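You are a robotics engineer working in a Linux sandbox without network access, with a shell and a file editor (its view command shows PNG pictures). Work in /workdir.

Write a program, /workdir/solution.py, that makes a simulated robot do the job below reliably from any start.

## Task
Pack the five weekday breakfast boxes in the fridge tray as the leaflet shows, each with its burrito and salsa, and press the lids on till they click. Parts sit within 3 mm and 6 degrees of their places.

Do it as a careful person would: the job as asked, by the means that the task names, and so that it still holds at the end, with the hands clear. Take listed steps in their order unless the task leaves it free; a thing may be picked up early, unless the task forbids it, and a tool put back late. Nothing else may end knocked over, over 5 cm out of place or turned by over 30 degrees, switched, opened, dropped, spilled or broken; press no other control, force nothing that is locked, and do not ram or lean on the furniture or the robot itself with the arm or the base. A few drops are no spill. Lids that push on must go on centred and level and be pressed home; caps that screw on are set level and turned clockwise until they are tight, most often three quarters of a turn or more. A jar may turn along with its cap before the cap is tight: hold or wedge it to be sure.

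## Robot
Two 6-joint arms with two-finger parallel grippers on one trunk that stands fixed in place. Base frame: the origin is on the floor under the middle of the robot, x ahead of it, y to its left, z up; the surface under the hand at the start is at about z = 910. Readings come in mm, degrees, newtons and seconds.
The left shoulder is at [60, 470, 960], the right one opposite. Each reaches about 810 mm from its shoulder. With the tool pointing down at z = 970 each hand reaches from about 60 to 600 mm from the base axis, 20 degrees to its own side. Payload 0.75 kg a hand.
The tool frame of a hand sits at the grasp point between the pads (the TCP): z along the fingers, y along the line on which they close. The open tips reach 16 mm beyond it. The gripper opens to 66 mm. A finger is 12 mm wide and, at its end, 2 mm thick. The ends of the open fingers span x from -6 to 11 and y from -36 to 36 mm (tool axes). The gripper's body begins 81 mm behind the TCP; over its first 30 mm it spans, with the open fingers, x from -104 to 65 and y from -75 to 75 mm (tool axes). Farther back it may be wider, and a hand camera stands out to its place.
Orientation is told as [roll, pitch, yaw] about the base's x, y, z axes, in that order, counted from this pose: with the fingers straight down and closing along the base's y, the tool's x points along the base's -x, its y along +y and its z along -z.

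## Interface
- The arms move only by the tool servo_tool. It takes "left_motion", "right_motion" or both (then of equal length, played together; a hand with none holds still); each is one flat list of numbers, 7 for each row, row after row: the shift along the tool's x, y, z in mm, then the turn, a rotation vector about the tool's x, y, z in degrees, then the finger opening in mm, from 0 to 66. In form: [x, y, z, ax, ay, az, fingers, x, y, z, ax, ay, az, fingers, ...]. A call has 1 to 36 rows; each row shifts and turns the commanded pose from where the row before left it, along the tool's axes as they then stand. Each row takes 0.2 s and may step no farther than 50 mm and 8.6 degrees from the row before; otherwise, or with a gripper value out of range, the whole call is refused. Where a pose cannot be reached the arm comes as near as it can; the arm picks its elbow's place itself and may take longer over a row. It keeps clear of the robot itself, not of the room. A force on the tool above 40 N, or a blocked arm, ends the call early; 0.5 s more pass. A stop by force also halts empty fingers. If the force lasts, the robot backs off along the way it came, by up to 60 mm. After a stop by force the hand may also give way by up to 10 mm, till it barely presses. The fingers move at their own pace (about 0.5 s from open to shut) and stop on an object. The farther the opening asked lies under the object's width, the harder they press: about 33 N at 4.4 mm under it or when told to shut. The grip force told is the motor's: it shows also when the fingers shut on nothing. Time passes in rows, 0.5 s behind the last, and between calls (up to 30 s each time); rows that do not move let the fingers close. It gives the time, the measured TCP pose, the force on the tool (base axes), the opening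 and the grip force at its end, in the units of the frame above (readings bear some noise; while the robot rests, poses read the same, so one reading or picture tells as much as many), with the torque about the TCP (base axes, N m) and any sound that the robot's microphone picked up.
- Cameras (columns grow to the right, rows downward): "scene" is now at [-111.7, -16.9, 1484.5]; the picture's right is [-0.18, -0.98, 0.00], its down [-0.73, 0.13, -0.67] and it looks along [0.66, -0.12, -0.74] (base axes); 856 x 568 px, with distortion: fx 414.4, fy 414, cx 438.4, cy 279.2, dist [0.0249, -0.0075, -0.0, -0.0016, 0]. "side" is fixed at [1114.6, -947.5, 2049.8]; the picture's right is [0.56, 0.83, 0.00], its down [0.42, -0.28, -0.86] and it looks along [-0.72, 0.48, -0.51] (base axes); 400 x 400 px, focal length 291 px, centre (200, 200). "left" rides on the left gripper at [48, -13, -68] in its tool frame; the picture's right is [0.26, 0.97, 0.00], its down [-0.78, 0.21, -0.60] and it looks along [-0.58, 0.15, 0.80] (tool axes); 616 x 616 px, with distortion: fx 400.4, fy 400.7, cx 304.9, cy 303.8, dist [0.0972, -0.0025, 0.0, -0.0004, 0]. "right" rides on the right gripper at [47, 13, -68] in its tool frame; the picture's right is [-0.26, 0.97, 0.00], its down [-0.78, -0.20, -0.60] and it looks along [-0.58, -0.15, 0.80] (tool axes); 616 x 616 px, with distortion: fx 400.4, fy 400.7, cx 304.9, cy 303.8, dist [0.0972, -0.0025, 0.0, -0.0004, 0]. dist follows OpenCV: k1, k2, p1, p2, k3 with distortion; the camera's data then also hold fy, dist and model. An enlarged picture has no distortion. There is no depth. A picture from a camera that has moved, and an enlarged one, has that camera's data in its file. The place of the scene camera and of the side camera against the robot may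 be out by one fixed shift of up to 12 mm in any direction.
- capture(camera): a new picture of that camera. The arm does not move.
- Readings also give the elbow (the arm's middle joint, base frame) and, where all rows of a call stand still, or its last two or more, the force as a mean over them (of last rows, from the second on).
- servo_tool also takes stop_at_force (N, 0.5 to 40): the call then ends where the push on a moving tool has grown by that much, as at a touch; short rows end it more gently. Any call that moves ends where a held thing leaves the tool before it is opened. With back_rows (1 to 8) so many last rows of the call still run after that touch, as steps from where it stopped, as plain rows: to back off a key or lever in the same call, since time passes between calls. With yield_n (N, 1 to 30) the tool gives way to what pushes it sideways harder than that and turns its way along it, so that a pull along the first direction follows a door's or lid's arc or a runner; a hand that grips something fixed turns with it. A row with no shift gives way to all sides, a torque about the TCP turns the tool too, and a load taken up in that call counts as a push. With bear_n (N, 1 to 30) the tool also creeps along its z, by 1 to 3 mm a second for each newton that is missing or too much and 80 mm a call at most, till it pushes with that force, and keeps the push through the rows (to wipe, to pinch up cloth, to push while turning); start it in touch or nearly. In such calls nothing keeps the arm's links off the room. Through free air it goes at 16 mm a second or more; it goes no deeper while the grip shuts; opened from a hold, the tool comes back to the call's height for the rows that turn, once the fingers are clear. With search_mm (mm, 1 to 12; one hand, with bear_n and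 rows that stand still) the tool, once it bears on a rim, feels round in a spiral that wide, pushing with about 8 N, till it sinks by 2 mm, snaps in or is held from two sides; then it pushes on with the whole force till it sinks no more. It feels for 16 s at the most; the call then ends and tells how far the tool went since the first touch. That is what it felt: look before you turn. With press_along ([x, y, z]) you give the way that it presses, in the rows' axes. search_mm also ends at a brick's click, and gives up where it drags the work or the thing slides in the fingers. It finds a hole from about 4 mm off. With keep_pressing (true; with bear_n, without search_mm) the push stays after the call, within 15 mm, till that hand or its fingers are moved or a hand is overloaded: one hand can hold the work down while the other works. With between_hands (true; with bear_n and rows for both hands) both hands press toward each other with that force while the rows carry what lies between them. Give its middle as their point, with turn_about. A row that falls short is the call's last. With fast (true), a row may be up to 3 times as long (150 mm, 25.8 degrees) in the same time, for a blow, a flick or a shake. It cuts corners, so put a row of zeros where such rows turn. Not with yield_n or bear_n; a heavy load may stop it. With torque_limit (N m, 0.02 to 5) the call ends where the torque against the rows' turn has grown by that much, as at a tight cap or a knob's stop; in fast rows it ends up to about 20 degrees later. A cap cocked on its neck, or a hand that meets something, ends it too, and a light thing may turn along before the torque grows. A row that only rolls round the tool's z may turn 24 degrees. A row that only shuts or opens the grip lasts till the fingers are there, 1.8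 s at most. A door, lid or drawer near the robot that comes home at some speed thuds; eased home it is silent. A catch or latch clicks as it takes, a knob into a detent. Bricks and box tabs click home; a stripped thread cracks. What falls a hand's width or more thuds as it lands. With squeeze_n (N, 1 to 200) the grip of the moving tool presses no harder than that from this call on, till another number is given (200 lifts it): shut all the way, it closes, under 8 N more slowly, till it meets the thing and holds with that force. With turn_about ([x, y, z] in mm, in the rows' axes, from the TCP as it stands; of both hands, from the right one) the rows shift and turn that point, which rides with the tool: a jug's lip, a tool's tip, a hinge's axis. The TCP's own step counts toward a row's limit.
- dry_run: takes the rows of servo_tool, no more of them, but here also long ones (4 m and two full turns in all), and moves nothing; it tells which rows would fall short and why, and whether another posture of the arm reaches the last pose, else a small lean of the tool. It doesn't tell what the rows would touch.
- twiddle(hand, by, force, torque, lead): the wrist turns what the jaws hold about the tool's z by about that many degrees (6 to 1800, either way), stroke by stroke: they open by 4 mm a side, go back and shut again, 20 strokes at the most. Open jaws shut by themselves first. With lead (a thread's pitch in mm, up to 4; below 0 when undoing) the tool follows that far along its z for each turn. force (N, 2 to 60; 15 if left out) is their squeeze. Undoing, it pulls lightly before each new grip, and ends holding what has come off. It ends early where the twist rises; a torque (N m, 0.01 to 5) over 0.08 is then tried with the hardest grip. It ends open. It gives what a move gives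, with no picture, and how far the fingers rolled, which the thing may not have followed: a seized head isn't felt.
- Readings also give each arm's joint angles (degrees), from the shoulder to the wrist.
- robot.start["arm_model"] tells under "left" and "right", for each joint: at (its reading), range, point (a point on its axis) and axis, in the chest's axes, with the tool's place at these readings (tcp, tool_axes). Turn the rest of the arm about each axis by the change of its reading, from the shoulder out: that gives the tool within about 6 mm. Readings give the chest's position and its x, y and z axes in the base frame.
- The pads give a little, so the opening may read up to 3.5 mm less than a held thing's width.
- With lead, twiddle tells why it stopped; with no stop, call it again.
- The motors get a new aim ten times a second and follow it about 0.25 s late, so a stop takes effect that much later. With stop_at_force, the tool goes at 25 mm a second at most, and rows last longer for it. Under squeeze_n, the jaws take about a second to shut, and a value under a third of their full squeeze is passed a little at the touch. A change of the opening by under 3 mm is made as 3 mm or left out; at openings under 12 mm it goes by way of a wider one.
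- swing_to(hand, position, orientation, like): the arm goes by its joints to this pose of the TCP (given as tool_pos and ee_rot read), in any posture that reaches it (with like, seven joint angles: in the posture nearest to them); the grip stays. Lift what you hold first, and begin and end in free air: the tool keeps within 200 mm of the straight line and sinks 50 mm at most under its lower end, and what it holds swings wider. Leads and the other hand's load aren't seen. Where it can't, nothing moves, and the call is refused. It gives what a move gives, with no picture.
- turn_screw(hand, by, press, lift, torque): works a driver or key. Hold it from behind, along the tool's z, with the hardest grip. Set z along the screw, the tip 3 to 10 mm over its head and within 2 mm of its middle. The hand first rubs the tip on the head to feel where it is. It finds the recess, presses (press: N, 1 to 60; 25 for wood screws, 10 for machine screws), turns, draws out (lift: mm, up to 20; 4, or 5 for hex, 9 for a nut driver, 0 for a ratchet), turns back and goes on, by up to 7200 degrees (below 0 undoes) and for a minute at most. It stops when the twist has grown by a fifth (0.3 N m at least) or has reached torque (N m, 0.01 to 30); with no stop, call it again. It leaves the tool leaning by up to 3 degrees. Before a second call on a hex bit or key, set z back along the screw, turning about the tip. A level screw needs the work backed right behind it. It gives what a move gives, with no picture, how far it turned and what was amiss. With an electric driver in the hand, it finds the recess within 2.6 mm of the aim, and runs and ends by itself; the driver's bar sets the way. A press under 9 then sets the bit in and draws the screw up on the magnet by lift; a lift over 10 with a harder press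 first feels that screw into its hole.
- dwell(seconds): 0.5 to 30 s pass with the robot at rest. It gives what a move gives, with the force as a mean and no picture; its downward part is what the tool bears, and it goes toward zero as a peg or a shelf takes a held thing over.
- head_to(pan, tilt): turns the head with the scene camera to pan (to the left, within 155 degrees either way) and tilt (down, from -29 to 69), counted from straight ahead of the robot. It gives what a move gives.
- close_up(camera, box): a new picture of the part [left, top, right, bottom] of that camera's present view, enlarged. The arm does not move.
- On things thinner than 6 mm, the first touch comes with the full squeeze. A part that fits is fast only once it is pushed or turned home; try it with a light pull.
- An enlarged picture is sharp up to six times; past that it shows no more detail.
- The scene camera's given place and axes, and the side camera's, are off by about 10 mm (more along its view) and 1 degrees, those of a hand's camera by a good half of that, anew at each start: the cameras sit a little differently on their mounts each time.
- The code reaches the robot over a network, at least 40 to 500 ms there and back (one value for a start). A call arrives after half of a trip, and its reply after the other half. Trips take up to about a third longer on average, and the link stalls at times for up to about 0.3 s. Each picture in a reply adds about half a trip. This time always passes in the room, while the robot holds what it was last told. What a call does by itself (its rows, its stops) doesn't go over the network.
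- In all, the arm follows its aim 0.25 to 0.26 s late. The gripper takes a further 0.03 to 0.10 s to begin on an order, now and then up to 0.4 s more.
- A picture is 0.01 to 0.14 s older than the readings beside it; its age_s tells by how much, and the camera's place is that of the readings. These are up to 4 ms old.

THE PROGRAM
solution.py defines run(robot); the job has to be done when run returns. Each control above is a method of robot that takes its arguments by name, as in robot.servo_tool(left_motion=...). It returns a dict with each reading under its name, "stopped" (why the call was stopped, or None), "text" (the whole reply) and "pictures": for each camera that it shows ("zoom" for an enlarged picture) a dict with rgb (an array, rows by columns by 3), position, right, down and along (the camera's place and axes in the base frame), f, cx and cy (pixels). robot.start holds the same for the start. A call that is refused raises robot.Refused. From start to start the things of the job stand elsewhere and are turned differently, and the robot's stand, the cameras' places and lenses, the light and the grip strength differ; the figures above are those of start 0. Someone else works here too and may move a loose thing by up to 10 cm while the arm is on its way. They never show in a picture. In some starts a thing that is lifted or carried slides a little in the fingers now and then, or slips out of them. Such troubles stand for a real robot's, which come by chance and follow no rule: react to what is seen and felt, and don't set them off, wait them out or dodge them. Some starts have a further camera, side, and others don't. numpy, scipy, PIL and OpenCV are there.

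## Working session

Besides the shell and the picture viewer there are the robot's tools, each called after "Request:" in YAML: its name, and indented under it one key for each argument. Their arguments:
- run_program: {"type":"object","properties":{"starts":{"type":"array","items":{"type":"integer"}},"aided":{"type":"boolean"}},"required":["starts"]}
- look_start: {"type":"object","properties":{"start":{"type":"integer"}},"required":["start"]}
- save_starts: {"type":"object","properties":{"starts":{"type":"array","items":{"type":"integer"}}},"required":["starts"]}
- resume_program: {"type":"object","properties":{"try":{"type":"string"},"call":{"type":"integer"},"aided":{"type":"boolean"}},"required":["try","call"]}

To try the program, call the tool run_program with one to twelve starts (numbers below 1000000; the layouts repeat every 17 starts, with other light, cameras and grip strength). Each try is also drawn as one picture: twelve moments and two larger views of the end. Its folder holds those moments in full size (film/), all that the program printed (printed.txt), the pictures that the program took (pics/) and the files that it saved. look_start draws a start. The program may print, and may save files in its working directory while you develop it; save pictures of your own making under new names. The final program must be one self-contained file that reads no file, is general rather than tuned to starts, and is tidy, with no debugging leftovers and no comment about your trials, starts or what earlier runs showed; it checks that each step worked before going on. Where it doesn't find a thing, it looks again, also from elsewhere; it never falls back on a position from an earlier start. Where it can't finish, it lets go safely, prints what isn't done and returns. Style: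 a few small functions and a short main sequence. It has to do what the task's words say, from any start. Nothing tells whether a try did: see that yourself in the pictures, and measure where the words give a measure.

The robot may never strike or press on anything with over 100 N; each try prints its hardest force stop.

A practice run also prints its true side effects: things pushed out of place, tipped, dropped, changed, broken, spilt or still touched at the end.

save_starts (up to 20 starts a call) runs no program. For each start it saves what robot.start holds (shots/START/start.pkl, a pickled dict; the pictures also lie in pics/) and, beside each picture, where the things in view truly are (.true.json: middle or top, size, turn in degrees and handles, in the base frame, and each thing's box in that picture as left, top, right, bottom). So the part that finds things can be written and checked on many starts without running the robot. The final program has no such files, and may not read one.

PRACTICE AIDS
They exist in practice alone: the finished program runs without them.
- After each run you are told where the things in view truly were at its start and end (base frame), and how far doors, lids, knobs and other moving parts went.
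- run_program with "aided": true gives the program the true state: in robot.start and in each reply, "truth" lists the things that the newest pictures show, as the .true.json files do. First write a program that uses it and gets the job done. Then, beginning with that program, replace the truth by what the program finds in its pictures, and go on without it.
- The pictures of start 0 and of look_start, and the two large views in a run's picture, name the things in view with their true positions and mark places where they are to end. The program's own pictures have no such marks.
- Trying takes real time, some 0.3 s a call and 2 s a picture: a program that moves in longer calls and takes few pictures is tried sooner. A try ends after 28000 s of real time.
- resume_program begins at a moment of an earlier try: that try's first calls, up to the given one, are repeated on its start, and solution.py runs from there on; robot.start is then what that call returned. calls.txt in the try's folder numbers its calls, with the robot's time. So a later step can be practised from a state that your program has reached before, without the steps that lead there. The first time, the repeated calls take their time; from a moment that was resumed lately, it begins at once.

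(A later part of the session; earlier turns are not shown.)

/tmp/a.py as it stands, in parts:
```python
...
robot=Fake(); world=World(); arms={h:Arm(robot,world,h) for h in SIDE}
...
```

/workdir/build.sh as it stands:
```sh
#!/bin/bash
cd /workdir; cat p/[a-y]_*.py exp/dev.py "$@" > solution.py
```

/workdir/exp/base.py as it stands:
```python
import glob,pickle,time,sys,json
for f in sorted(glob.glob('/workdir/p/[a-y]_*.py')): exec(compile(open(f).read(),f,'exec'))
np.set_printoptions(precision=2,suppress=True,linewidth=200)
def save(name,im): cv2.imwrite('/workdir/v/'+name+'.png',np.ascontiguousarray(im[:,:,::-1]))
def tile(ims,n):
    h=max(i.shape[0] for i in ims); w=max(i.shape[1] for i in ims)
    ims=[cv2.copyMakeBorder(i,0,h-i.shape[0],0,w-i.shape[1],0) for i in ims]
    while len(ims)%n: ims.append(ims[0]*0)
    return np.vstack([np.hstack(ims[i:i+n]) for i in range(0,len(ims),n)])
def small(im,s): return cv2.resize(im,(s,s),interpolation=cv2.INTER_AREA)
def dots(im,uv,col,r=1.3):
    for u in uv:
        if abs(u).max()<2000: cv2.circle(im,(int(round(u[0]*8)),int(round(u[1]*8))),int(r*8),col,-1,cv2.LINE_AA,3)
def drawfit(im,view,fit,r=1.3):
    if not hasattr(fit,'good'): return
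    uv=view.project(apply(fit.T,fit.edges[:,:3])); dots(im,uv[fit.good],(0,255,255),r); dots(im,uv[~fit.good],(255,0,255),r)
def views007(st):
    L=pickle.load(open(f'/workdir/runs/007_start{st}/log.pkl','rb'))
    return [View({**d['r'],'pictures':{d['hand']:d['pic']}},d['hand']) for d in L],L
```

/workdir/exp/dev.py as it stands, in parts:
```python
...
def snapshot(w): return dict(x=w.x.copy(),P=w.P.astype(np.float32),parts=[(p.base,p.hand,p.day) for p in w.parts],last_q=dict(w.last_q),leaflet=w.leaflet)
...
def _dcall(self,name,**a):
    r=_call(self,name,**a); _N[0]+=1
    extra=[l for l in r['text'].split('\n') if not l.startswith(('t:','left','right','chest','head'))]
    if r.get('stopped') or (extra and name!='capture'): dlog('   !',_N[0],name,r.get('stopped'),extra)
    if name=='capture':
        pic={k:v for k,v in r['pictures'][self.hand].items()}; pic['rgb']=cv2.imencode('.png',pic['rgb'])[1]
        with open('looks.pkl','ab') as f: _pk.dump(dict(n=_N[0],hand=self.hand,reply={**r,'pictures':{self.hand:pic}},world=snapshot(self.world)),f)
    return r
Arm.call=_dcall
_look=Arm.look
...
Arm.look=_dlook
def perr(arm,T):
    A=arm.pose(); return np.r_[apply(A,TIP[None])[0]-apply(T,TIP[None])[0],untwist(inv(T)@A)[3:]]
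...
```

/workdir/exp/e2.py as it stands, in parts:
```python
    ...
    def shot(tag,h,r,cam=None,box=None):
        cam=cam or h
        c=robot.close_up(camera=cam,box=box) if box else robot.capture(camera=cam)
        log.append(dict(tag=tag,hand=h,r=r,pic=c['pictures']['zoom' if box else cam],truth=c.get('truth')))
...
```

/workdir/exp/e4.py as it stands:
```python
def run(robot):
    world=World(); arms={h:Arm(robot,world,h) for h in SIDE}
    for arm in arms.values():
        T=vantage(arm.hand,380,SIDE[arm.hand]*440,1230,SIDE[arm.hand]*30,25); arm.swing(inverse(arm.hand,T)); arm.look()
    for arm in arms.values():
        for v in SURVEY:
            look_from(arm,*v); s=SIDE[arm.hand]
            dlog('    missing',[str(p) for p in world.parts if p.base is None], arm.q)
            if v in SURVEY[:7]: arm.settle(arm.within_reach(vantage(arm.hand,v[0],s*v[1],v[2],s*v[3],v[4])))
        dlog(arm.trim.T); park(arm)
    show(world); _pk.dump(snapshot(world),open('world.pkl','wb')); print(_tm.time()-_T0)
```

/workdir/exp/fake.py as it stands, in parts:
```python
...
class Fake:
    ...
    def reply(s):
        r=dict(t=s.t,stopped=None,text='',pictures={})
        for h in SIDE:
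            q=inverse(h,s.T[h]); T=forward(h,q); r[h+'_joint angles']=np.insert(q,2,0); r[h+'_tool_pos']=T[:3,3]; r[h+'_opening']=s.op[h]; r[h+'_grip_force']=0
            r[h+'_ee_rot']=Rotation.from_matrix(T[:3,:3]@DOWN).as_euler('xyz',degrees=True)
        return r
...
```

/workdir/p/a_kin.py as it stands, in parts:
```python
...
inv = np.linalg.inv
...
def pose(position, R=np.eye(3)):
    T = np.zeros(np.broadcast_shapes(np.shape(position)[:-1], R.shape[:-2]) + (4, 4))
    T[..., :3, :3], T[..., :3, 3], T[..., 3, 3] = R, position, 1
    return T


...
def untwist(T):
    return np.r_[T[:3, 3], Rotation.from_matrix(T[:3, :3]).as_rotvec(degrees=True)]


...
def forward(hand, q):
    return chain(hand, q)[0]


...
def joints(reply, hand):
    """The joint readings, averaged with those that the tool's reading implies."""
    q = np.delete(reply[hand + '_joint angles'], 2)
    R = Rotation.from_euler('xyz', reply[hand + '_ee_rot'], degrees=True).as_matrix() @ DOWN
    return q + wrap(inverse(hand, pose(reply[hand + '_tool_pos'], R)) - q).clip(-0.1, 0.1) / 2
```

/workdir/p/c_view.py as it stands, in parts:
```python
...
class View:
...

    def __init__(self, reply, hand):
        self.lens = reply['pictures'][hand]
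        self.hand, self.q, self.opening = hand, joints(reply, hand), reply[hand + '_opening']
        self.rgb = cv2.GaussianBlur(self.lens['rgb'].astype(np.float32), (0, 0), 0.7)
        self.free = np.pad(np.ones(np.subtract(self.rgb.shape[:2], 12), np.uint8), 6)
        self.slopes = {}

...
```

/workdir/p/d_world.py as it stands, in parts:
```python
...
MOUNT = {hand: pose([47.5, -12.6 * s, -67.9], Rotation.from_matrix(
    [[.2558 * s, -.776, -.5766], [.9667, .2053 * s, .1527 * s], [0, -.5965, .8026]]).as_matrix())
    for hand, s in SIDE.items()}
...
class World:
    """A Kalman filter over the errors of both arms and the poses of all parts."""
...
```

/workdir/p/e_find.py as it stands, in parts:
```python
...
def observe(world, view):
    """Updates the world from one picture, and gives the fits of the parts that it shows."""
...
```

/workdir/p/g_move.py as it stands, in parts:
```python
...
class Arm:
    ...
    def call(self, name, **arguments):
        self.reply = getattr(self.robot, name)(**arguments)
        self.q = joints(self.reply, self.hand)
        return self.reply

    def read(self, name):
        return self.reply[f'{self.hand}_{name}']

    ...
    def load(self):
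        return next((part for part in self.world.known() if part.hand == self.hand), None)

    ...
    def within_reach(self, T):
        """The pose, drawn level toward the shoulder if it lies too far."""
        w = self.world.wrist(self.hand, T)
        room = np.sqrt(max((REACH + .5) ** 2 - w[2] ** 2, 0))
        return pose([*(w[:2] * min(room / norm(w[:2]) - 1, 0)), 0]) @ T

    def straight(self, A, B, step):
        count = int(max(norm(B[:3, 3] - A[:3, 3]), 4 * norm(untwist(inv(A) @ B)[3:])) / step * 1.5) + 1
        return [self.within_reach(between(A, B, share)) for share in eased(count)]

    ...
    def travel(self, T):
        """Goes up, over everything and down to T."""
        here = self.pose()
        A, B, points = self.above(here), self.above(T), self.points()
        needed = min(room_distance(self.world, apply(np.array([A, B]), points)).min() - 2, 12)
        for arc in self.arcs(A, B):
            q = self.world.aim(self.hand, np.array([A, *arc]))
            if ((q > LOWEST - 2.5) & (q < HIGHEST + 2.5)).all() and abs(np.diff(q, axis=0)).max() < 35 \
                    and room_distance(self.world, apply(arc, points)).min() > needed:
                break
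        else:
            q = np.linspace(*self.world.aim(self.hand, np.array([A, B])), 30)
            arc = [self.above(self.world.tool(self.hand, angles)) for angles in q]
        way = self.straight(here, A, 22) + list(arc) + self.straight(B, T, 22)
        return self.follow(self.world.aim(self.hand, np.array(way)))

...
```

Request:
run_program:
  starts: [17,18,19,20,22,23]
  aided: true

```text
start 17: the program crashed; ended at 3 s after 2 calls; force stops 0; side effects: none; picture: runs/008_start17/film.png
truly, at the start (base frame, mm): fridge tray middle [546.0, -74.0, 918.0], turned -90.0 degrees; breakfast box middle [434.0, 292.0, 926.0], turned -178.0 degrees; red-taped burrito middle [359.0, 158.0, 931.0], turned -98.0 degrees; salsa cup middle [329.0, -268.0, 930.0], turned 153.0 degrees; breakfast box middle [620.0, 261.0, 926.0], turned 177.0 degrees; green-taped burrito middle [371.0, -130.0, 931.0], turned -91.0 degrees; salsa cup middle [367.0, -193.0, 930.0], turned -77.0 degrees; breakfast box middle [734.0, 276.0, 926.0], turned 9.0 degrees; red-taped burrito middle [352.0, 0.0, 931.0], turned -92.0 degrees; salsa cup middle [402.0, -268.0, 930.0], turned -170.0 degrees; breakfast box middle [337.0, 303.0, 926.0], turned 171.0 degrees; green-taped burrito middle [362.0, 75.0, 931.0], turned -95.0 degrees; salsa cup middle [286.0, -386.0, 930.0], turned 150.0 degrees; breakfast box middle [520.0, 285.0, 926.0], turned 179.0 degrees; red-taped burrito middle [364.0, -71.0, 931.0], turned -89.0 degrees; salsa cup middle [403.0, -345.0, 930.0], turned 102.0 degrees
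truly, at the end (base frame, mm): fridge tray middle [546.0, -74.0, 918.0], turned -90.0 degrees; breakfast box middle [434.0, 292.0, 926.0], turned -178.0 degrees; red-taped burrito middle [359.0, 158.0, 931.0], turned -98.0 degrees; salsa cup middle [329.0, -268.0, 930.0], turned 153.0 degrees; breakfast box middle [620.0, 261.0, 926.0], turned 177.0 degrees; green-taped burrito middle [371.0, -130.0, 931.0], turned -91.0 degrees; salsa cup middle [367.0, -193.0, 930.0], turned -77.0 degrees; breakfast box middle [734.0, 276.0, 926.0], turned 9.0 degrees; red-taped burrito middle [352.0, 0.0, 931.0], turned -92.0 degrees; salsa cup middle [402.0, -268.0, 930.0], turned -170.0 degrees; breakfast box middle [337.0, 303.0, 926.0], turned 171.0 degrees; green-taped burrito middle [362.0, 75.0, 931.0], turned -95.0 degrees; salsa cup middle [286.0, -386.0, 930.0], turned 150.0 degrees; breakfast box middle [520.0, 285.0, 926.0], turned 179.0 degrees; red-taped burrito middle [364.0, -71.0, 931.0], turned -89.0 degrees; salsa cup middle [403.0, -345.0, 930.0], turned 102.0 degrees
Traceback (most recent call last):
  File "solution.py", line 1084, in run
    T=vantage(arm.hand,380,SIDE[arm.hand]*440,1230,SIDE[arm.hand]*30,25); arm.swing(inverse(arm.hand,T)); arm.look()
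                                                                                                          ~~~~~~~~^^
  File "solution.py", line 1070, in _dlook
    t=_tm.process_time(); f=_look(self,*a,**k)
                            ~~~~~^^^^^^^^^^^^^
  File "solution.py", line 1024, in look
    return observe(self.world, View(self.call('capture', camera=self.hand), self.hand))
                                    ~~~~~~~~~^^^^^^^^^^^^^^^^^^^^^^^^^^^^^
  File "solution.py", line 1060, in _dcall
    r=_call(self,name,**a); _N[0]+=1
  File "solution.py", line 895, in call
    self.q = joints(self.reply, self.hand)
             ~~~~~~^^^^^^^^^^^^^^^^^^^^^^^
  File "solution.py", line 121, in joints
    q = np.delete(reply[hand + '_joint angles'], 2)
                  ~~~~~^^^^^^^^^^^^^^^^^^^^^^^^
KeyError: 'left_joint angles'

start 18: the program crashed; ended at 4 s after 2 calls; force stops 0; side effects: none; picture: runs/008_start18/film.png
truly, at the start (base frame, mm): fridge tray middle [547.0, 26.0, 918.0], turned -90.0 degrees; breakfast box middle [448.0, 406.0, 926.0], turned -179.0 degrees; red-taped burrito middle [355.0, 247.0, 931.0], turned -87.0 degrees; salsa cup middle [342.0, -119.0, 930.0], turned -96.0 degrees; breakfast box middle [705.0, 444.0, 926.0], turned 14.0 degrees; green-taped burrito middle [368.0, -56.0, 931.0], turned -90.0 degrees; salsa cup middle [403.0, -131.0, 930.0], turned -95.0 degrees; breakfast box middle [774.0, 304.0, 926.0], turned -88.0 degrees; red-taped burrito middle [353.0, 113.0, 931.0], turned -86.0 degrees; salsa cup middle [391.0, -229.0, 930.0], turned -98.0 degrees; breakfast box middle [350.0, 386.0, 926.0], turned -13.0 degrees; green-taped burrito middle [370.0, 180.0, 931.0], turned -85.0 degrees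; salsa cup middle [324.0, -219.0, 930.0], turned -65.0 degrees; breakfast box middle [586.0, 380.0, 926.0], turned -19.0 degrees; red-taped burrito middle [342.0, 30.0, 931.0], turned -86.0 degrees; salsa cup middle [461.0, -228.0, 930.0], turned -165.0 degrees
truly, at the end (base frame, mm): fridge tray middle [547.0, 26.0, 918.0], turned -90.0 degrees; breakfast box middle [448.0, 406.0, 926.0], turned -179.0 degrees; red-taped burrito middle [355.0, 247.0, 931.0], turned -87.0 degrees; salsa cup middle [342.0, -119.0, 930.0], turned -96.0 degrees; breakfast box middle [705.0, 444.0, 926.0], turned 14.0 degrees; green-taped burrito middle [368.0, -56.0, 931.0], turned -90.0 degrees; salsa cup middle [403.0, -131.0, 930.0], turned -95.0 degrees; breakfast box middle [774.0, 304.0, 926.0], turned -88.0 degrees; red-taped burrito middle [353.0, 113.0, 931.0], turned -86.0 degrees; salsa cup middle [391.0, -229.0, 930.0], turned -98.0 degrees; breakfast box middle [350.0, 386.0, 926.0], turned -13.0 degrees; green-taped burrito middle [370.0, 180.0, 931.0], turned -85.0 degrees; salsa cup middle [324.0, -219.0, 930.0], turned -65.0 degrees; breakfast box middle [586.0, 380.0, 926.0], turned -19.0 degrees; red-taped burrito middle [342.0, 30.0, 931.0], turned -86.0 degrees; salsa cup middle [461.0, -228.0, 930.0], turned -165.0 degrees
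Traceback (most recent call last):
  File "solution.py", line 1084, in run
    T=vantage(arm.hand,380,SIDE[arm.hand]*440,1230,SIDE[arm.hand]*30,25); arm.swing(inverse(arm.hand,T)); arm.look()
                                                                                                          ~~~~~~~~^^
  File "solution.py", line 1070, in _dlook
    t=_tm.process_time(); f=_look(self,*a,**k)
                            ~~~~~^^^^^^^^^^^^^
  File "solution.py", line 1024, in look
    return observe(self.world, View(self.call('capture', camera=self.hand), self.hand))
                                    ~~~~~~~~~^^^^^^^^^^^^^^^^^^^^^^^^^^^^^
  File "solution.py", line 1060, in _dcall
    r=_call(self,name,**a); _N[0]+=1
  File "solution.py", line 895, in call
    self.q = joints(self.reply, self.hand)
             ~~~~~~^^^^^^^^^^^^^^^^^^^^^^^
  File "solution.py", line 121, in joints
    q = np.delete(reply[hand + '_joint angles'], 2)
                  ~~~~~^^^^^^^^^^^^^^^^^^^^^^^^
KeyError: 'left_joint angles'

start 19: the program crashed; ended at 4 s after 2 calls; force stops 0; side effects: none; picture: runs/008_start19/film.png
truly, at the start (base frame, mm): fridge tray middle [548.0, -85.0, 918.0], turned -89.0 degrees; breakfast box middle [421.0, 309.0, 926.0], turned -174.0 degrees; red-taped burrito middle [354.0, 160.0, 931.0], turned -95.0 degrees; salsa cup middle [328.0, -209.0, 930.0], turned -80.0 degrees; breakfast box middle [632.0, 254.0, 926.0], turned 167.0 degrees; green-taped burrito middle [359.0, -137.0, 931.0], turned -79.0 degrees; salsa cup middle [399.0, -208.0, 930.0], turned -88.0 degrees; breakfast box middle [784.0, 241.0, 926.0], turned -58.0 degrees; red-taped burrito middle [367.0, 6.0, 931.0], turned -95.0 degrees; salsa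 cup middle [402.0, -342.0, 930.0], turned -81.0 degrees; breakfast box middle [317.0, 350.0, 926.0], turned -169.0 degrees; green-taped burrito middle [349.0, 74.0, 931.0], turned -97.0 degrees; salsa cup middle [311.0, -346.0, 930.0], turned -92.0 degrees; breakfast box middle [516.0, 279.0, 926.0], turned -177.0 degrees; red-taped burrito middle [346.0, -66.0, 931.0], turned -90.0 degrees; salsa cup middle [306.0, -277.0, 930.0], turned -168.0 degrees
truly, at the end (base frame, mm): fridge tray middle [548.0, -85.0, 918.0], turned -89.0 degrees; breakfast box middle [421.0, 309.0, 926.0], turned -174.0 degrees; red-taped burrito middle [354.0, 160.0, 931.0], turned -95.0 degrees; salsa cup middle [328.0, -209.0, 930.0], turned -80.0 degrees; breakfast box middle [632.0, 254.0, 926.0], turned 167.0 degrees; green-taped burrito middle [359.0, -137.0, 931.0], turned -79.0 degrees; salsa cup middle [399.0, -208.0, 930.0], turned -88.0 degrees; breakfast box middle [784.0, 241.0, 926.0], turned -58.0 degrees; red-taped burrito middle [367.0, 6.0, 931.0], turned -95.0 degrees; salsa cup middle [402.0, -342.0, 930.0], turned -81.0 degrees; breakfast box middle [317.0, 350.0, 926.0], turned -169.0 degrees; green-taped burrito middle [349.0, 74.0, 931.0], turned -97.0 degrees; salsa cup middle [311.0, -346.0, 930.0], turned -92.0 degrees; breakfast box middle [516.0, 279.0, 926.0], turned -177.0 degrees; red-taped burrito middle [346.0, -66.0, 931.0], turned -90.0 degrees; salsa cup middle [306.0, -277.0, 930.0], turned -168.0 degrees
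Traceback (most recent call last):
  File "solution.py", line 1084, in run
    T=vantage(arm.hand,380,SIDE[arm.hand]*440,1230,SIDE[arm.hand]*30,25); arm.swing(inverse(arm.hand,T)); arm.look()
                                                                                                          ~~~~~~~~^^
  File "solution.py", line 1070, in _dlook
    t=_tm.process_time(); f=_look(self,*a,**k)
                            ~~~~~^^^^^^^^^^^^^
  File "solution.py", line 1024, in look
    return observe(self.world, View(self.call('capture', camera=self.hand), self.hand))
                                    ~~~~~~~~~^^^^^^^^^^^^^^^^^^^^^^^^^^^^^
  File "solution.py", line 1060, in _dcall
    r=_call(self,name,**a); _N[0]+=1
  File "solution.py", line 895, in call
    self.q = joints(self.reply, self.hand)
             ~~~~~~^^^^^^^^^^^^^^^^^^^^^^^
  File "solution.py", line 121, in joints
    q = np.delete(reply[hand + '_joint angles'], 2)
                  ~~~~~^^^^^^^^^^^^^^^^^^^^^^^^
KeyError: 'left_joint angles'

start 20: the program crashed; ended at 3 s after 2 calls; force stops 0; side effects: none; picture: runs/008_start20/film.png
truly, at the start (base frame, mm): fridge tray middle [546.0, -74.0, 918.0], turned -90.0 degrees; breakfast box middle [430.0, 291.0, 926.0], turned 178.0 degrees; red-taped burrito middle [354.0, 147.0, 931.0], turned -78.0 degrees; salsa cup middle [328.0, -203.0, 930.0], turned -169.0 degrees; breakfast box middle [632.0, 294.0, 926.0], turned 176.0 degrees; green-taped burrito middle [366.0, -133.0, 931.0], turned -83.0 degrees; salsa cup middle [400.0, -199.0, 930.0], turned -85.0 degrees; breakfast box middle [767.0, 273.0, 926.0], turned -55.0 degrees; red-taped burrito middle [367.0, -1.0, 931.0], turned -82.0 degrees; salsa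 cup middle [335.0, -290.0, 930.0], turned -112.0 degrees; breakfast box middle [341.0, 380.0, 926.0], turned 173.0 degrees; green-taped burrito middle [350.0, 72.0, 931.0], turned -88.0 degrees; salsa cup middle [308.0, -366.0, 930.0], turned 26.0 degrees; breakfast box middle [534.0, 302.0, 926.0], turned 169.0 degrees; red-taped burrito middle [362.0, -68.0, 931.0], turned -88.0 degrees; salsa cup middle [432.0, -341.0, 930.0], turned -94.0 degrees
truly, at the end (base frame, mm): fridge tray middle [546.0, -74.0, 918.0], turned -90.0 degrees; breakfast box middle [430.0, 291.0, 926.0], turned 178.0 degrees; red-taped burrito middle [354.0, 147.0, 931.0], turned -78.0 degrees; salsa cup middle [328.0, -203.0, 930.0], turned -169.0 degrees; breakfast box middle [632.0, 294.0, 926.0], turned 176.0 degrees; green-taped burrito middle [366.0, -133.0, 931.0], turned -83.0 degrees; salsa cup middle [400.0, -199.0, 930.0], turned -85.0 degrees; breakfast box middle [767.0, 273.0, 926.0], turned -55.0 degrees; red-taped burrito middle [367.0, -1.0, 931.0], turned -82.0 degrees; salsa cup middle [335.0, -290.0, 930.0], turned -112.0 degrees; breakfast box middle [341.0, 380.0, 926.0], turned 173.0 degrees; green-taped burrito middle [350.0, 72.0, 931.0], turned -88.0 degrees; salsa cup middle [308.0, -366.0, 930.0], turned 26.0 degrees; breakfast box middle [534.0, 302.0, 926.0], turned 169.0 degrees; red-taped burrito middle [362.0, -68.0, 931.0], turned -88.0 degrees; salsa cup middle [432.0, -341.0, 930.0], turned -94.0 degrees
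Traceback (most recent call last):
  File "solution.py", line 1084, in run
    T=vantage(arm.hand,380,SIDE[arm.hand]*440,1230,SIDE[arm.hand]*30,25); arm.swing(inverse(arm.hand,T)); arm.look()
                                                                                                          ~~~~~~~~^^
  File "solution.py", line 1070, in _dlook
    t=_tm.process_time(); f=_look(self,*a,**k)
                            ~~~~~^^^^^^^^^^^^^
  File "solution.py", line 1024, in look
    return observe(self.world, View(self.call('capture', camera=self.hand), self.hand))
                                    ~~~~~~~~~^^^^^^^^^^^^^^^^^^^^^^^^^^^^^
  File "solution.py", line 1060, in _dcall
    r=_call(self,name,**a); _N[0]+=1
  File "solution.py", line 895, in call
    self.q = joints(self.reply, self.hand)
             ~~~~~~^^^^^^^^^^^^^^^^^^^^^^^
  File "solution.py", line 121, in joints
    q = np.delete(reply[hand + '_joint angles'], 2)
                  ~~~~~^^^^^^^^^^^^^^^^^^^^^^^^
KeyError: 'left_joint angles'

start 22: the program crashed; ended at 3 s after 2 calls; force stops 0; side effects: none; picture: runs/008_start22/film.png
truly, at the start (base frame, mm): fridge tray middle [544.0, -58.0, 918.0], turned -90.0 degrees; breakfast box middle [437.0, 292.0, 926.0], turned -180.0 degrees; red-taped burrito middle [364.0, 160.0, 931.0], turned -92.0 degrees; salsa cup middle [303.0, -263.0, 930.0], turned -173.0 degrees; breakfast box middle [606.0, 291.0, 926.0], turned 179.0 degrees; green-taped burrito middle [338.0, -146.0, 931.0], turned -93.0 degrees; salsa cup middle [402.0, -214.0, 930.0], turned -90.0 degrees; breakfast box middle [773.0, 273.0, 926.0], turned 134.0 degrees; red-taped burrito middle [367.0, 6.0, 931.0], turned -87.0 degrees; salsa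 cup middle [381.0, -281.0, 930.0], turned -83.0 degrees; breakfast box middle [346.0, 304.0, 926.0], turned -171.0 degrees; green-taped burrito middle [360.0, 91.0, 931.0], turned -93.0 degrees; salsa cup middle [331.0, -359.0, 930.0], turned -146.0 degrees; breakfast box middle [513.0, 313.0, 926.0], turned -179.0 degrees; red-taped burrito middle [352.0, -68.0, 931.0], turned -72.0 degrees; salsa cup middle [451.0, -342.0, 930.0], turned -127.0 degrees
truly, at the end (base frame, mm): fridge tray middle [544.0, -58.0, 918.0], turned -90.0 degrees; breakfast box middle [437.0, 292.0, 926.0], turned -180.0 degrees; red-taped burrito middle [364.0, 160.0, 931.0], turned -92.0 degrees; salsa cup middle [303.0, -263.0, 930.0], turned -173.0 degrees; breakfast box middle [606.0, 291.0, 926.0], turned 179.0 degrees; green-taped burrito middle [338.0, -146.0, 931.0], turned -93.0 degrees; salsa cup middle [402.0, -214.0, 930.0], turned -90.0 degrees; breakfast box middle [773.0, 273.0, 926.0], turned 134.0 degrees; red-taped burrito middle [367.0, 6.0, 931.0], turned -87.0 degrees; salsa cup middle [381.0, -281.0, 930.0], turned -83.0 degrees; breakfast box middle [346.0, 304.0, 926.0], turned -171.0 degrees; green-taped burrito middle [360.0, 91.0, 931.0], turned -93.0 degrees; salsa cup middle [331.0, -359.0, 930.0], turned -146.0 degrees; breakfast box middle [513.0, 313.0, 926.0], turned -179.0 degrees; red-taped burrito middle [352.0, -68.0, 931.0], turned -72.0 degrees; salsa cup middle [451.0, -342.0, 930.0], turned -127.0 degrees
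Traceback (most recent call last):
  File "solution.py", line 1084, in run
    T=vantage(arm.hand,380,SIDE[arm.hand]*440,1230,SIDE[arm.hand]*30,25); arm.swing(inverse(arm.hand,T)); arm.look()
                                                                                                          ~~~~~~~~^^
  File "solution.py", line 1070, in _dlook
    t=_tm.process_time(); f=_look(self,*a,**k)
                            ~~~~~^^^^^^^^^^^^^
  File "solution.py", line 1024, in look
    return observe(self.world, View(self.call('capture', camera=self.hand), self.hand))
                                    ~~~~~~~~~^^^^^^^^^^^^^^^^^^^^^^^^^^^^^
  File "solution.py", line 1060, in _dcall
    r=_call(self,name,**a); _N[0]+=1
  File "solution.py", line 895, in call
    self.q = joints(self.reply, self.hand)
             ~~~~~~^^^^^^^^^^^^^^^^^^^^^^^
  File "solution.py", line 121, in joints
    q = np.delete(reply[hand + '_joint angles'], 2)
                  ~~~~~^^^^^^^^^^^^^^^^^^^^^^^^
KeyError: 'left_joint angles'

start 23: the program crashed; ended at 3 s after 2 calls; force stops 0; side effects: none; picture: runs/008_start23/film.png
truly, at the start (base frame, mm): fridge tray middle [546.0, -88.0, 918.0], turned -91.0 degrees; breakfast box middle [429.0, 313.0, 926.0], turned -179.0 degrees; red-taped burrito middle [338.0, 153.0, 931.0], turned -92.0 degrees; salsa cup middle [314.0, -215.0, 930.0], turned 179.0 degrees; breakfast box middle [725.0, 406.0, 926.0], turned 7.0 degrees; green-taped burrito middle [368.0, -144.0, 931.0], turned -89.0 degrees; salsa cup middle [376.0, -212.0, 930.0], turned -87.0 degrees; breakfast box middle [757.0, 251.0, 926.0], turned 79.0 degrees; red-taped burrito middle [342.0, 12.0, 931.0], turned -100.0 degrees; salsa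 cup middle [367.0, -278.0, 930.0], turned -90.0 degrees; breakfast box middle [345.0, 308.0, 926.0], turned -176.0 degrees; green-taped burrito middle [358.0, 92.0, 931.0], turned -90.0 degrees; salsa cup middle [322.0, -351.0, 930.0], turned -94.0 degrees; breakfast box middle [571.0, 293.0, 926.0], turned 149.0 degrees; red-taped burrito middle [366.0, -81.0, 931.0], turned -86.0 degrees; salsa cup middle [443.0, -348.0, 930.0], turned -93.0 degrees
truly, at the end (base frame, mm): fridge tray middle [546.0, -88.0, 918.0], turned -91.0 degrees; breakfast box middle [429.0, 313.0, 926.0], turned -179.0 degrees; red-taped burrito middle [338.0, 153.0, 931.0], turned -92.0 degrees; salsa cup middle [314.0, -215.0, 930.0], turned 179.0 degrees; breakfast box middle [725.0, 406.0, 926.0], turned 7.0 degrees; green-taped burrito middle [368.0, -144.0, 931.0], turned -89.0 degrees; salsa cup middle [376.0, -212.0, 930.0], turned -87.0 degrees; breakfast box middle [757.0, 251.0, 926.0], turned 79.0 degrees; red-taped burrito middle [342.0, 12.0, 931.0], turned -100.0 degrees; salsa cup middle [367.0, -278.0, 930.0], turned -90.0 degrees; breakfast box middle [345.0, 308.0, 926.0], turned -176.0 degrees; green-taped burrito middle [358.0, 92.0, 931.0], turned -90.0 degrees; salsa cup middle [322.0, -351.0, 930.0], turned -94.0 degrees; breakfast box middle [571.0, 293.0, 926.0], turned 149.0 degrees; red-taped burrito middle [366.0, -81.0, 931.0], turned -86.0 degrees; salsa cup middle [443.0, -348.0, 930.0], turned -93.0 degrees
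Traceback (most recent call last):
  File "solution.py", line 1084, in run
    T=vantage(arm.hand,380,SIDE[arm.hand]*440,1230,SIDE[arm.hand]*30,25); arm.swing(inverse(arm.hand,T)); arm.look()
                                                                                                          ~~~~~~~~^^
  File "solution.py", line 1070, in _dlook
    t=_tm.process_time(); f=_look(self,*a,**k)
                            ~~~~~^^^^^^^^^^^^^
  File "solution.py", line 1024, in look
    return observe(self.world, View(self.call('capture', camera=self.hand), self.hand))
                                    ~~~~~~~~~^^^^^^^^^^^^^^^^^^^^^^^^^^^^^
  File "solution.py", line 1060, in _dcall
    r=_call(self,name,**a); _N[0]+=1
  File "solution.py", line 895, in call
    self.q = joints(self.reply, self.hand)
             ~~~~~~^^^^^^^^^^^^^^^^^^^^^^^
  File "solution.py", line 121, in joints
    q = np.delete(reply[hand + '_joint angles'], 2)
                  ~~~~~^^^^^^^^^^^^^^^^^^^^^^^^
KeyError: 'left_joint angles'
```

```bash
cd /workdir && cat > /tmp/b.py <<'E'
exec(open('/workdir/exp/base.py').read())
np.set_printoptions(precision=3)
L=pickle.load(open('runs/007_start0/log.pkl','rb')); print({k:v for k,v in L[0]['pic'].items() if k!='rgb'})
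for d in L[:9]:
    p=d['pic']; C=pose(p['position'],np.array([p['right'],p['down'],p['along']]).T); U,_,V=np.linalg.svd(C[:3,:3]); C[:3,:3]=U@V
    print(untwist(inv(MOUNT['left'])@inv(forward('left',joints(d['r'],'left')))@C))
E
python3 /tmp/b.py
```

```text
{'position': array([ 403.9,  399.5, 1222.3]), 'right': array([ 0.046, -0.989,  0.144]), 'down': array([-0.998, -0.04 ,  0.047]), 'along': array([-0.04 , -0.146, -0.989]), 'f': 400.4, 'cx': 304.9, 'cy': 303.8, 'fy': 400.7, 'dist': array([ 0.097, -0.003,  0.   , -0.   ,  0.   ]), 'model': 'radial', 'age_s': 0.025}
[-0.147 -0.273  0.613 -0.014 -0.04  -0.043]
[-0.675 -0.298  0.248  0.    -0.069 -0.12 ]
[-0.076 -0.374  0.377  0.02  -0.065 -0.067]
[-0.398 -0.446  0.913 -0.124 -0.036 -0.124]
[-0.236 -0.177  0.246  0.096 -0.079 -0.042]
[-0.326 -0.28   0.698  0.029 -0.083 -0.069]
[-0.359  0.062  0.091 -0.012 -0.041 -0.085]
[-0.163  0.003  0.746 -0.073 -0.025 -0.134]
[-0.189 -0.638  0.338  0.011 -0.013 -0.042]
```

```bash
cd /workdir && python3 - <<'E'
s=open('p/g_move.py').read()
s=s.replace("""        return observe(self.world, View(self.call('capture', camera=self.hand), self.hand))
""","""        return observe(self.world, View(self.robot.capture(camera=self.hand), self.reply, self.hand))
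""").replace("+ self.straight(B, T, 22)\n","+ self.straight(B, T, 22) + [self.within_reach(T)]\n")
open('p/g_move.py','w').write(s)
s=open('p/c_view.py').read()
s=s.replace("def __init__(self, reply, hand):\n        self.lens = reply['pictures'][hand]","def __init__(self, shot, reply, hand):\n        self.lens = shot['pictures'][hand]")
open('p/c_view.py','w').write(s)
s=open('exp/base.py').read()
s=s.replace("View({**d['r'],'pictures':{d['hand']:d['pic']}},d['hand'])","View({'pictures':{d['hand']:d['pic']}},d['r'],d['hand'])")
s+='''
def looks(run):
    out=[]
    with open(f'/workdir/runs/{run}/looks.pkl','rb') as f:
        while True:
            try: out.append(pickle.load(f))
            except EOFError: return out
def restore(s):
    W=World(); W.x=s['x'].copy(); W.P=s['P'].astype(float); W.last_q=dict(s['last_q']); W.leaflet=s['leaflet']
    for p,(b,h,d) in zip(W.parts,s['parts']): p.base,p.hand,p.day=b,h,d
    return W
def mkview(d):
    pic=dict(d['pic']); pic['rgb']=cv2.imdecode(pic['rgb'],1); return View({'pictures':{d['hand']:pic}},d['reply'],d['hand'])
'''
open('exp/base.py','w').write(s)
s=open('exp/dev.py').read()
a=s.index("    if name=='capture':"); b=s.index("    return r\nArm.call")
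s=s[:a]+s[b:]
s=s.replace("def perr","""_View=View
class View(_View):
    def __init__(self,shot,reply,hand):
        _View.__init__(self,shot,reply,hand); _N[0]+=1; p=self.lens
        pic=dict(p); pic['rgb']=cv2.imencode('.png',p['rgb'])[1]
        C=pose(p['position'],np.array([p['right'],p['down'],p['along']]).T); self.creep=untwist(inv(MOUNT[hand])@inv(forward(hand,self.q))@C)
        with open('looks.pkl','ab') as f: _pk.dump(dict(n=_N[0],hand=hand,pic=pic,reply=reply,truth=shot.get('truth'),creep=self.creep,world=snapshot(_W[0])),f)
_W=[None]; _winit=World.__init__
def _dinit(self): _winit(self); _W[0]=self
World.__init__=_dinit
def perr""")
open('exp/dev.py','w').write(s)
E
./build.sh exp/e4.py
```

```text
(no output)
```

Request:
run_program:
  starts: [17]
  aided: true

```text
start 17: the program ran to its end; ended at 237 s after 108 calls; force stops 0; side effects: none; picture: runs/009_start17/film.png
truly, at the start (base frame, mm): fridge tray middle [546.0, -74.0, 918.0], turned -90.0 degrees; breakfast box middle [434.0, 292.0, 926.0], turned -178.0 degrees; red-taped burrito middle [359.0, 158.0, 931.0], turned -98.0 degrees; salsa cup middle [329.0, -268.0, 930.0], turned 153.0 degrees; breakfast box middle [620.0, 261.0, 926.0], turned 177.0 degrees; green-taped burrito middle [371.0, -130.0, 931.0], turned -91.0 degrees; salsa cup middle [367.0, -193.0, 930.0], turned -77.0 degrees; breakfast box middle [734.0, 276.0, 926.0], turned 9.0 degrees; red-taped burrito middle [352.0, 0.0, 931.0], turned -92.0 degrees; salsa cup middle [402.0, -268.0, 930.0], turned -170.0 degrees; breakfast box middle [337.0, 303.0, 926.0], turned 171.0 degrees; green-taped burrito middle [362.0, 75.0, 931.0], turned -95.0 degrees; salsa cup middle [286.0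, -386.0, 930.0], turned 150.0 degrees; breakfast box middle [520.0, 285.0, 926.0], turned 179.0 degrees; red-taped burrito middle [364.0, -71.0, 931.0], turned -89.0 degrees; salsa cup middle [403.0, -345.0, 930.0], turned 102.0 degrees
truly, at the end (base frame, mm): fridge tray middle [546.0, -74.0, 918.0], turned -90.0 degrees; breakfast box middle [434.0, 292.0, 926.0], turned -178.0 degrees; red-taped burrito middle [359.0, 158.0, 931.0], turned -98.0 degrees; salsa cup middle [329.0, -268.0, 930.0], turned 153.0 degrees; breakfast box middle [620.0, 261.0, 926.0], turned 177.0 degrees; green-taped burrito middle [371.0, -130.0, 931.0], turned -91.0 degrees; salsa cup middle [367.0, -193.0, 930.0], turned -77.0 degrees; breakfast box middle [734.0, 276.0, 926.0], turned 9.0 degrees; red-taped burrito middle [352.0, 0.0, 931.0], turned -92.0 degrees; salsa cup middle [402.0, -268.0, 930.0], turned -170.0 degrees; breakfast box middle [337.0, 303.0, 926.0], turned 171.0 degrees; green-taped burrito middle [362.0, 75.0, 931.0], turned -95.0 degrees; salsa cup middle [286.0, -386.0, 930.0], turned 150.0 degrees; breakfast box middle [520.0, 285.0, 926.0], turned 179.0 degrees; red-taped burrito middle [364.0, -71.0, 931.0], turned -89.0 degrees; salsa cup middle [403.0, -345.0, 930.0], turned 102.0 degrees
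310.11925196647644
```

```bash
cd /workdir && cut -c1-220 runs/009_start17/log.txt
```

```text
  look 2 l t=3 cpu=6.6 
  look 4 r t=12 cpu=5.5 
  look 6 l t=22 cpu=4.9 
    missing ['red box', 'orange box', 'yellow box', 'green box', 'blue box', 'green burrito', 'green cup', 'red cup', 'clear lid', 'clear lid', 'clear lid'] [  50.91   25.25   53.55  -21.73   65.61 -146.66]
   settle 10 [-3.52 -0.84  6.11 -0.62 -0.22 -3.55] -> [-0.37 -0.35  3.61 -0.31  0.44 -0.27] 4 d=564
  look 12 l t=34 cpu=2.1 gtra:1.00/54 rbur:0.97/64 gbur:1.00/53 rbur:0.97/64
    missing ['red box', 'orange box', 'yellow box', 'green box', 'blue box', 'green cup', 'red cup', 'clear lid', 'clear lid', 'clear lid'] [  64.98   12.47   68.55  -16.5    72.21 -152.16]
   settle 16 [-2.97 -5.78 -1.91 -1.85 -0.2   2.53] -> [ 1.28  1.32 -1.41  0.47 -0.11 -0.18] 4 d=532
  look 18 l t=43 cpu=2.5 gtra:1.00/62 rbur:0.97/34 gbur:1.00/66 rbur:1.00/66
    missing ['orange box', 'yellow box', 'blue box', 'green cup', 'red cup', 'clear lid', 'clear lid', 'clear lid'] [  49.68  -20.83   96.22  -22.27   81.01 -141.18]
   settle 22 [ 3.1   3.25 -1.43  0.05  0.22 -0.49] -> [-1.4  -0.31 -0.7  -0.16  0.23  0.04] 4 d=449
  look 24 l t=52 cpu=2.5 gtra:1.00/39 rbox:1.00/116 gbox:1.00/103 gbur:1.00/36 rbur:1.00/66 clid:0.67/96
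    missing ['blue box', 'green cup', 'red cup', 'clear lid', 'clear lid', 'clear lid'] [  28.61    4.29   68.43  -26.42   77.18 -142.99]
   settle 27 [-1.24  2.41  0.    0.27 -0.18 -0.03] -> [ 0.1   0.07  0.07 -0.01  0.12 -0.25] 3 d=532
  look 29 l t=61 cpu=1.2 obox:1.00/106 ybox:1.00/76 clid:1.00/45
    missing ['blue box', 'green cup', 'red cup', 'clear lid', 'clear lid', 'clear lid'] [  17.28   30.25   35.55  -28.05   71.71 -150.  ]
   settle 33 [-1.61  0.96  2.91  0.11 -0.08  0.08] -> [-0.03  0.09 -1.22 -0.02 -0.04 -0.54] 4 d=592
  look 35 l t=69 cpu=1.3 rbox:0.83/69 ybox:1.00/22 gbox:1.00/25 clid:0.95/63
    missing ['blue box', 'green cup', 'red cup', 'clear lid', 'clear lid', 'clear lid'] [   3.62    3.45   69.55  -23.71   74.42 -147.58]
   settle 39 [-0.03 -0.57  1.11 -0.36  0.29  0.29] -> [-0.29 -0.33  0.17  0.13  0.18  0.28] 4 d=529
  look 41 l t=77 cpu=1.2 rbox:0.91/22 gbox:1.00/83
    missing ['blue box', 'green cup', 'red cup', 'clear lid', 'clear lid', 'clear lid'] [  12.6   -27.35   99.94  -23.69   87.79 -135.41]
   settle 45 [ 3.57 -1.7   0.59  0.08  0.05 -0.3 ] -> [ 0.08  1.66 -0.64  0.21 -0.07 -0.22] 4 d=431
  look 48 l t=98 cpu=0.9 ybox:0.99/95
    missing ['blue box', 'green cup', 'red cup', 'clear lid', 'clear lid', 'clear lid'] [ -6.69  22.15  65.45  30.96  48.28 135.45]
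  look 50 l t=102 cpu=2.1 rbox:0.99/87 gbox:1.00/84 rbur:1.00/20
    missing ['blue box', 'green cup', 'red cup', 'clear lid', 'clear lid', 'clear lid'] [ -7.99  -5.05  86.15  24.27  87.2  113.23]
  look 52 l t=108 cpu=1.5 gtra:1.00/207 rbox:0.99/106 obox:0.98/57 ybox:1.00/41 gbox:1.00/60 rbur:1.00/29 clid:0.67/96
    missing ['blue box', 'green cup', 'red cup', 'clear lid', 'clear lid', 'clear lid'] [ 21.39  11.25  65.85  15.89  67.91 149.41]
  look 54 l t=112 cpu=1.2 gtra:1.00/38 rbox:0.98/46 gbox:1.00/106 rbur:0.96/24 gbur:0.97/64 rbur:1.00/60
    missing ['blue box', 'green cup', 'red cup', 'clear lid', 'clear lid', 'clear lid'] [ 39.4   -1.95  86.25  15.41  74.67 137.58]
  look 56 l t=117 cpu=1.4 gbox:1.00/80
    missing ['blue box', 'green cup', 'red cup', 'clear lid', 'clear lid', 'clear lid'] [  7.83 -35.35 114.13  13.26  82.33 137.35]
[[-0.53  0.07 -0.63 -0.    0.04 -0.44]
 [-0.28  0.21  0.17 -0.1   0.11  0.  ]]
  look 60 r t=137 cpu=1.5 gtra:0.99/260 obox:1.00/24 rbur:0.98/64 gbur:0.96/25 gbur:0.94/64 rbur:0.97/60
    missing ['blue box', 'green cup', 'red cup', 'clear lid', 'clear lid', 'clear lid'] [  50.73   25.37   55.15  -21.91   66.91 -147.39]
   settle 64 [-1.87  0.61 -6.31  0.65 -0.38 -0.97] -> [ 0.78 -1.34 -5.11 -0.36 -0.72 -0.26] 4 d=566
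  look 66 r t=145 cpu=1.3 gtra:1.00/68 rbur:1.00/64 gbur:1.00/64 rbur:1.00/66 rbur:0.95/40
    missing ['blue box', 'green cup', 'red cup', 'clear lid', 'clear lid', 'clear lid'] [  65.29   12.55   67.65  -16.95   76.22 -148.94]
   settle 70 [-0.31 -0.4  -0.22 -0.18 -0.48 -0.49] -> [-0.14 -0.13  2.41  0.16  0.2   0.28] 4 d=534
  look 72 r t=154 cpu=1.7 gtra:1.00/135 rbur:1.00/35 gbur:1.00/66 rbur:1.00/51 rcup:1.00/48 rcup:1.00/48 clid:0.96/28
    missing ['blue box', 'clear lid', 'clear lid', 'clear lid'] [  50.68  -20.95   96.14  -21.09   83.54 -139.99]
   settle 74 [-1.22  0.65 -0.87  0.04  0.14 -0.04] -> [-0.26  0.05 -0.17 -0.09 -0.06  0.07] 2 d=450
  look 76 r t=161 cpu=2.1 gtra:1.00/184 gbur:1.00/66 rbur:1.00/36 rcup:1.00/48 rcup:0.92/48 gcup:0.86/29 gcup:1.00/48 rcup:1.00/48
    missing ['blue box', 'clear lid', 'clear lid'] [  28.19    4.16   68.25  -24.69   78.97 -142.38]
   settle 77 [-0.75 -0.78  1.76  0.36  0.07  0.13] -> [ 0.21  0.02 -0.08 -0.14 -0.13 -0.15] 1 d=534
  look 79 r t=167 cpu=1.6 gtra:0.80/60 clid:1.00/69
    missing ['blue box', 'clear lid'] [  16.68   29.85   36.45  -26.76   73.05 -148.95]
   settle 83 [-1.19 -2.98  1.    0.03  0.02  0.22] -> [ 1.37  1.54 -8.56 -0.07 -0.34 -0.22] 4 d=593
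  look 85 r t=175 cpu=1.4 gtra:1.00/52 rcup:1.00/48 clid:1.00/78 clid:1.00/61 clid:0.98/96
    missing ['blue box'] [   3.72    3.97   68.35  -22.91   77.29 -146.77]
   settle 89 [ 2.23  0.02  4.06  0.1   0.49 -0.24] -> [1.43 1.64 4.32 0.4  0.71 0.57] 4 d=530
  look 91 r t=184 cpu=1.6 rcup:1.00/31 gcup:1.00/48 clid:1.00/96 clid:0.81/79
    missing ['blue box'] [  11.97  -28.24  101.15  -22.19   89.37 -135.3 ]
   settle 95 [ 0.54 -1.68 -2.08  0.06  0.19 -0.02] -> [ 0.13  0.18 -1.17 -0.11 -0.2  -0.17] 4 d=432
  look 98 r t=204 cpu=0.5 clid:1.00/96 clid:0.94/68 clid:1.00/46
    missing ['blue box'] [ -6.37  21.96  65.31  32.16  50.64 136.55]
  look 100 r t=208 cpu=1.1 gtra:1.00/35 rcup:1.00/48 rcup:1.00/48 gcup:0.98/48 rcup:1.00/37 clid:0.85/73 clid:1.00/45
    missing ['blue box'] [ -7.2   -5.04  86.64  25.78  88.98 114.31]
  look 102 r t=212 cpu=1.3 gtra:1.00/358 rcup:1.00/48 rcup:0.94/48 gcup:1.00/48 rcup:0.94/48
    missing ['blue box'] [ 21.    11.45  65.45  17.38  70.18 149.15]
  look 104 r t=217 cpu=1.3 gtra:1.00/59 rbur:1.00/32 gbur:1.00/62 rbur:1.00/64 rcup:1.00/22 rcup:1.00/48 gcup:1.00/31 gcup:0.95/20 rcup:1.00/48
    missing ['blue box'] [ 39.61  -1.95  85.95  16.46  76.89 137.82]
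  look 106 r t=222 cpu=1.1 rcup:0.90/21 rcup:1.00/36 gcup:1.00/48 clid:1.00/29
    missing ['blue box'] [  7.75 -34.82 113.24  14.58  85.57 138.65]
[[-0.37  0.02 -0.35  0.03  0.17 -0.25]
 [ 0.    0.19  0.33  0.35 -0.06 -0.39]]
  grey tray 550.3 -70.9 909.8 0.3  None
  red box 435.5 294.6 910.5 -87.4  None
  orange box 622.5 263.8 910.0 -93.0  None
  yellow box 737.0 279.8 909.9 99.0  None
  green box 338.1 304.4 909.9 -98.7  None
  blue box ?  None
  red burrito 355.6 2.4 910.1 -1.8  None
  green burrito 364.7 76.6 909.9 -4.7  None
  red burrito 361.6 159.3 909.9 -7.1  None
  green burrito 375.4 -128.8 910.1 -0.9  None
  red burrito 367.4 -69.8 909.7 -179.4  None
  red cup 408.8 -343.3 909.9 -1.2  None
  red cup 333.9 -266.5 909.9 -1.3  None
  green cup 291.6 -384.8 909.9 0.5  None
  green cup 407.0 -266.7 910.1 0.0  None
  red cup 371.2 -191.2 910.0 -0.0  None
  clear lid 521.2 284.8 910.6 89.7  None
  clear lid 445.5 -481.4 910.2 90.4  None
  clear lid 659.1 -407.6 909.9 102.9  None
  clear lid 780.9 -463.8 910.1 100.4  None
  clear lid 537.1 -460.7 909.9 87.8  None
```

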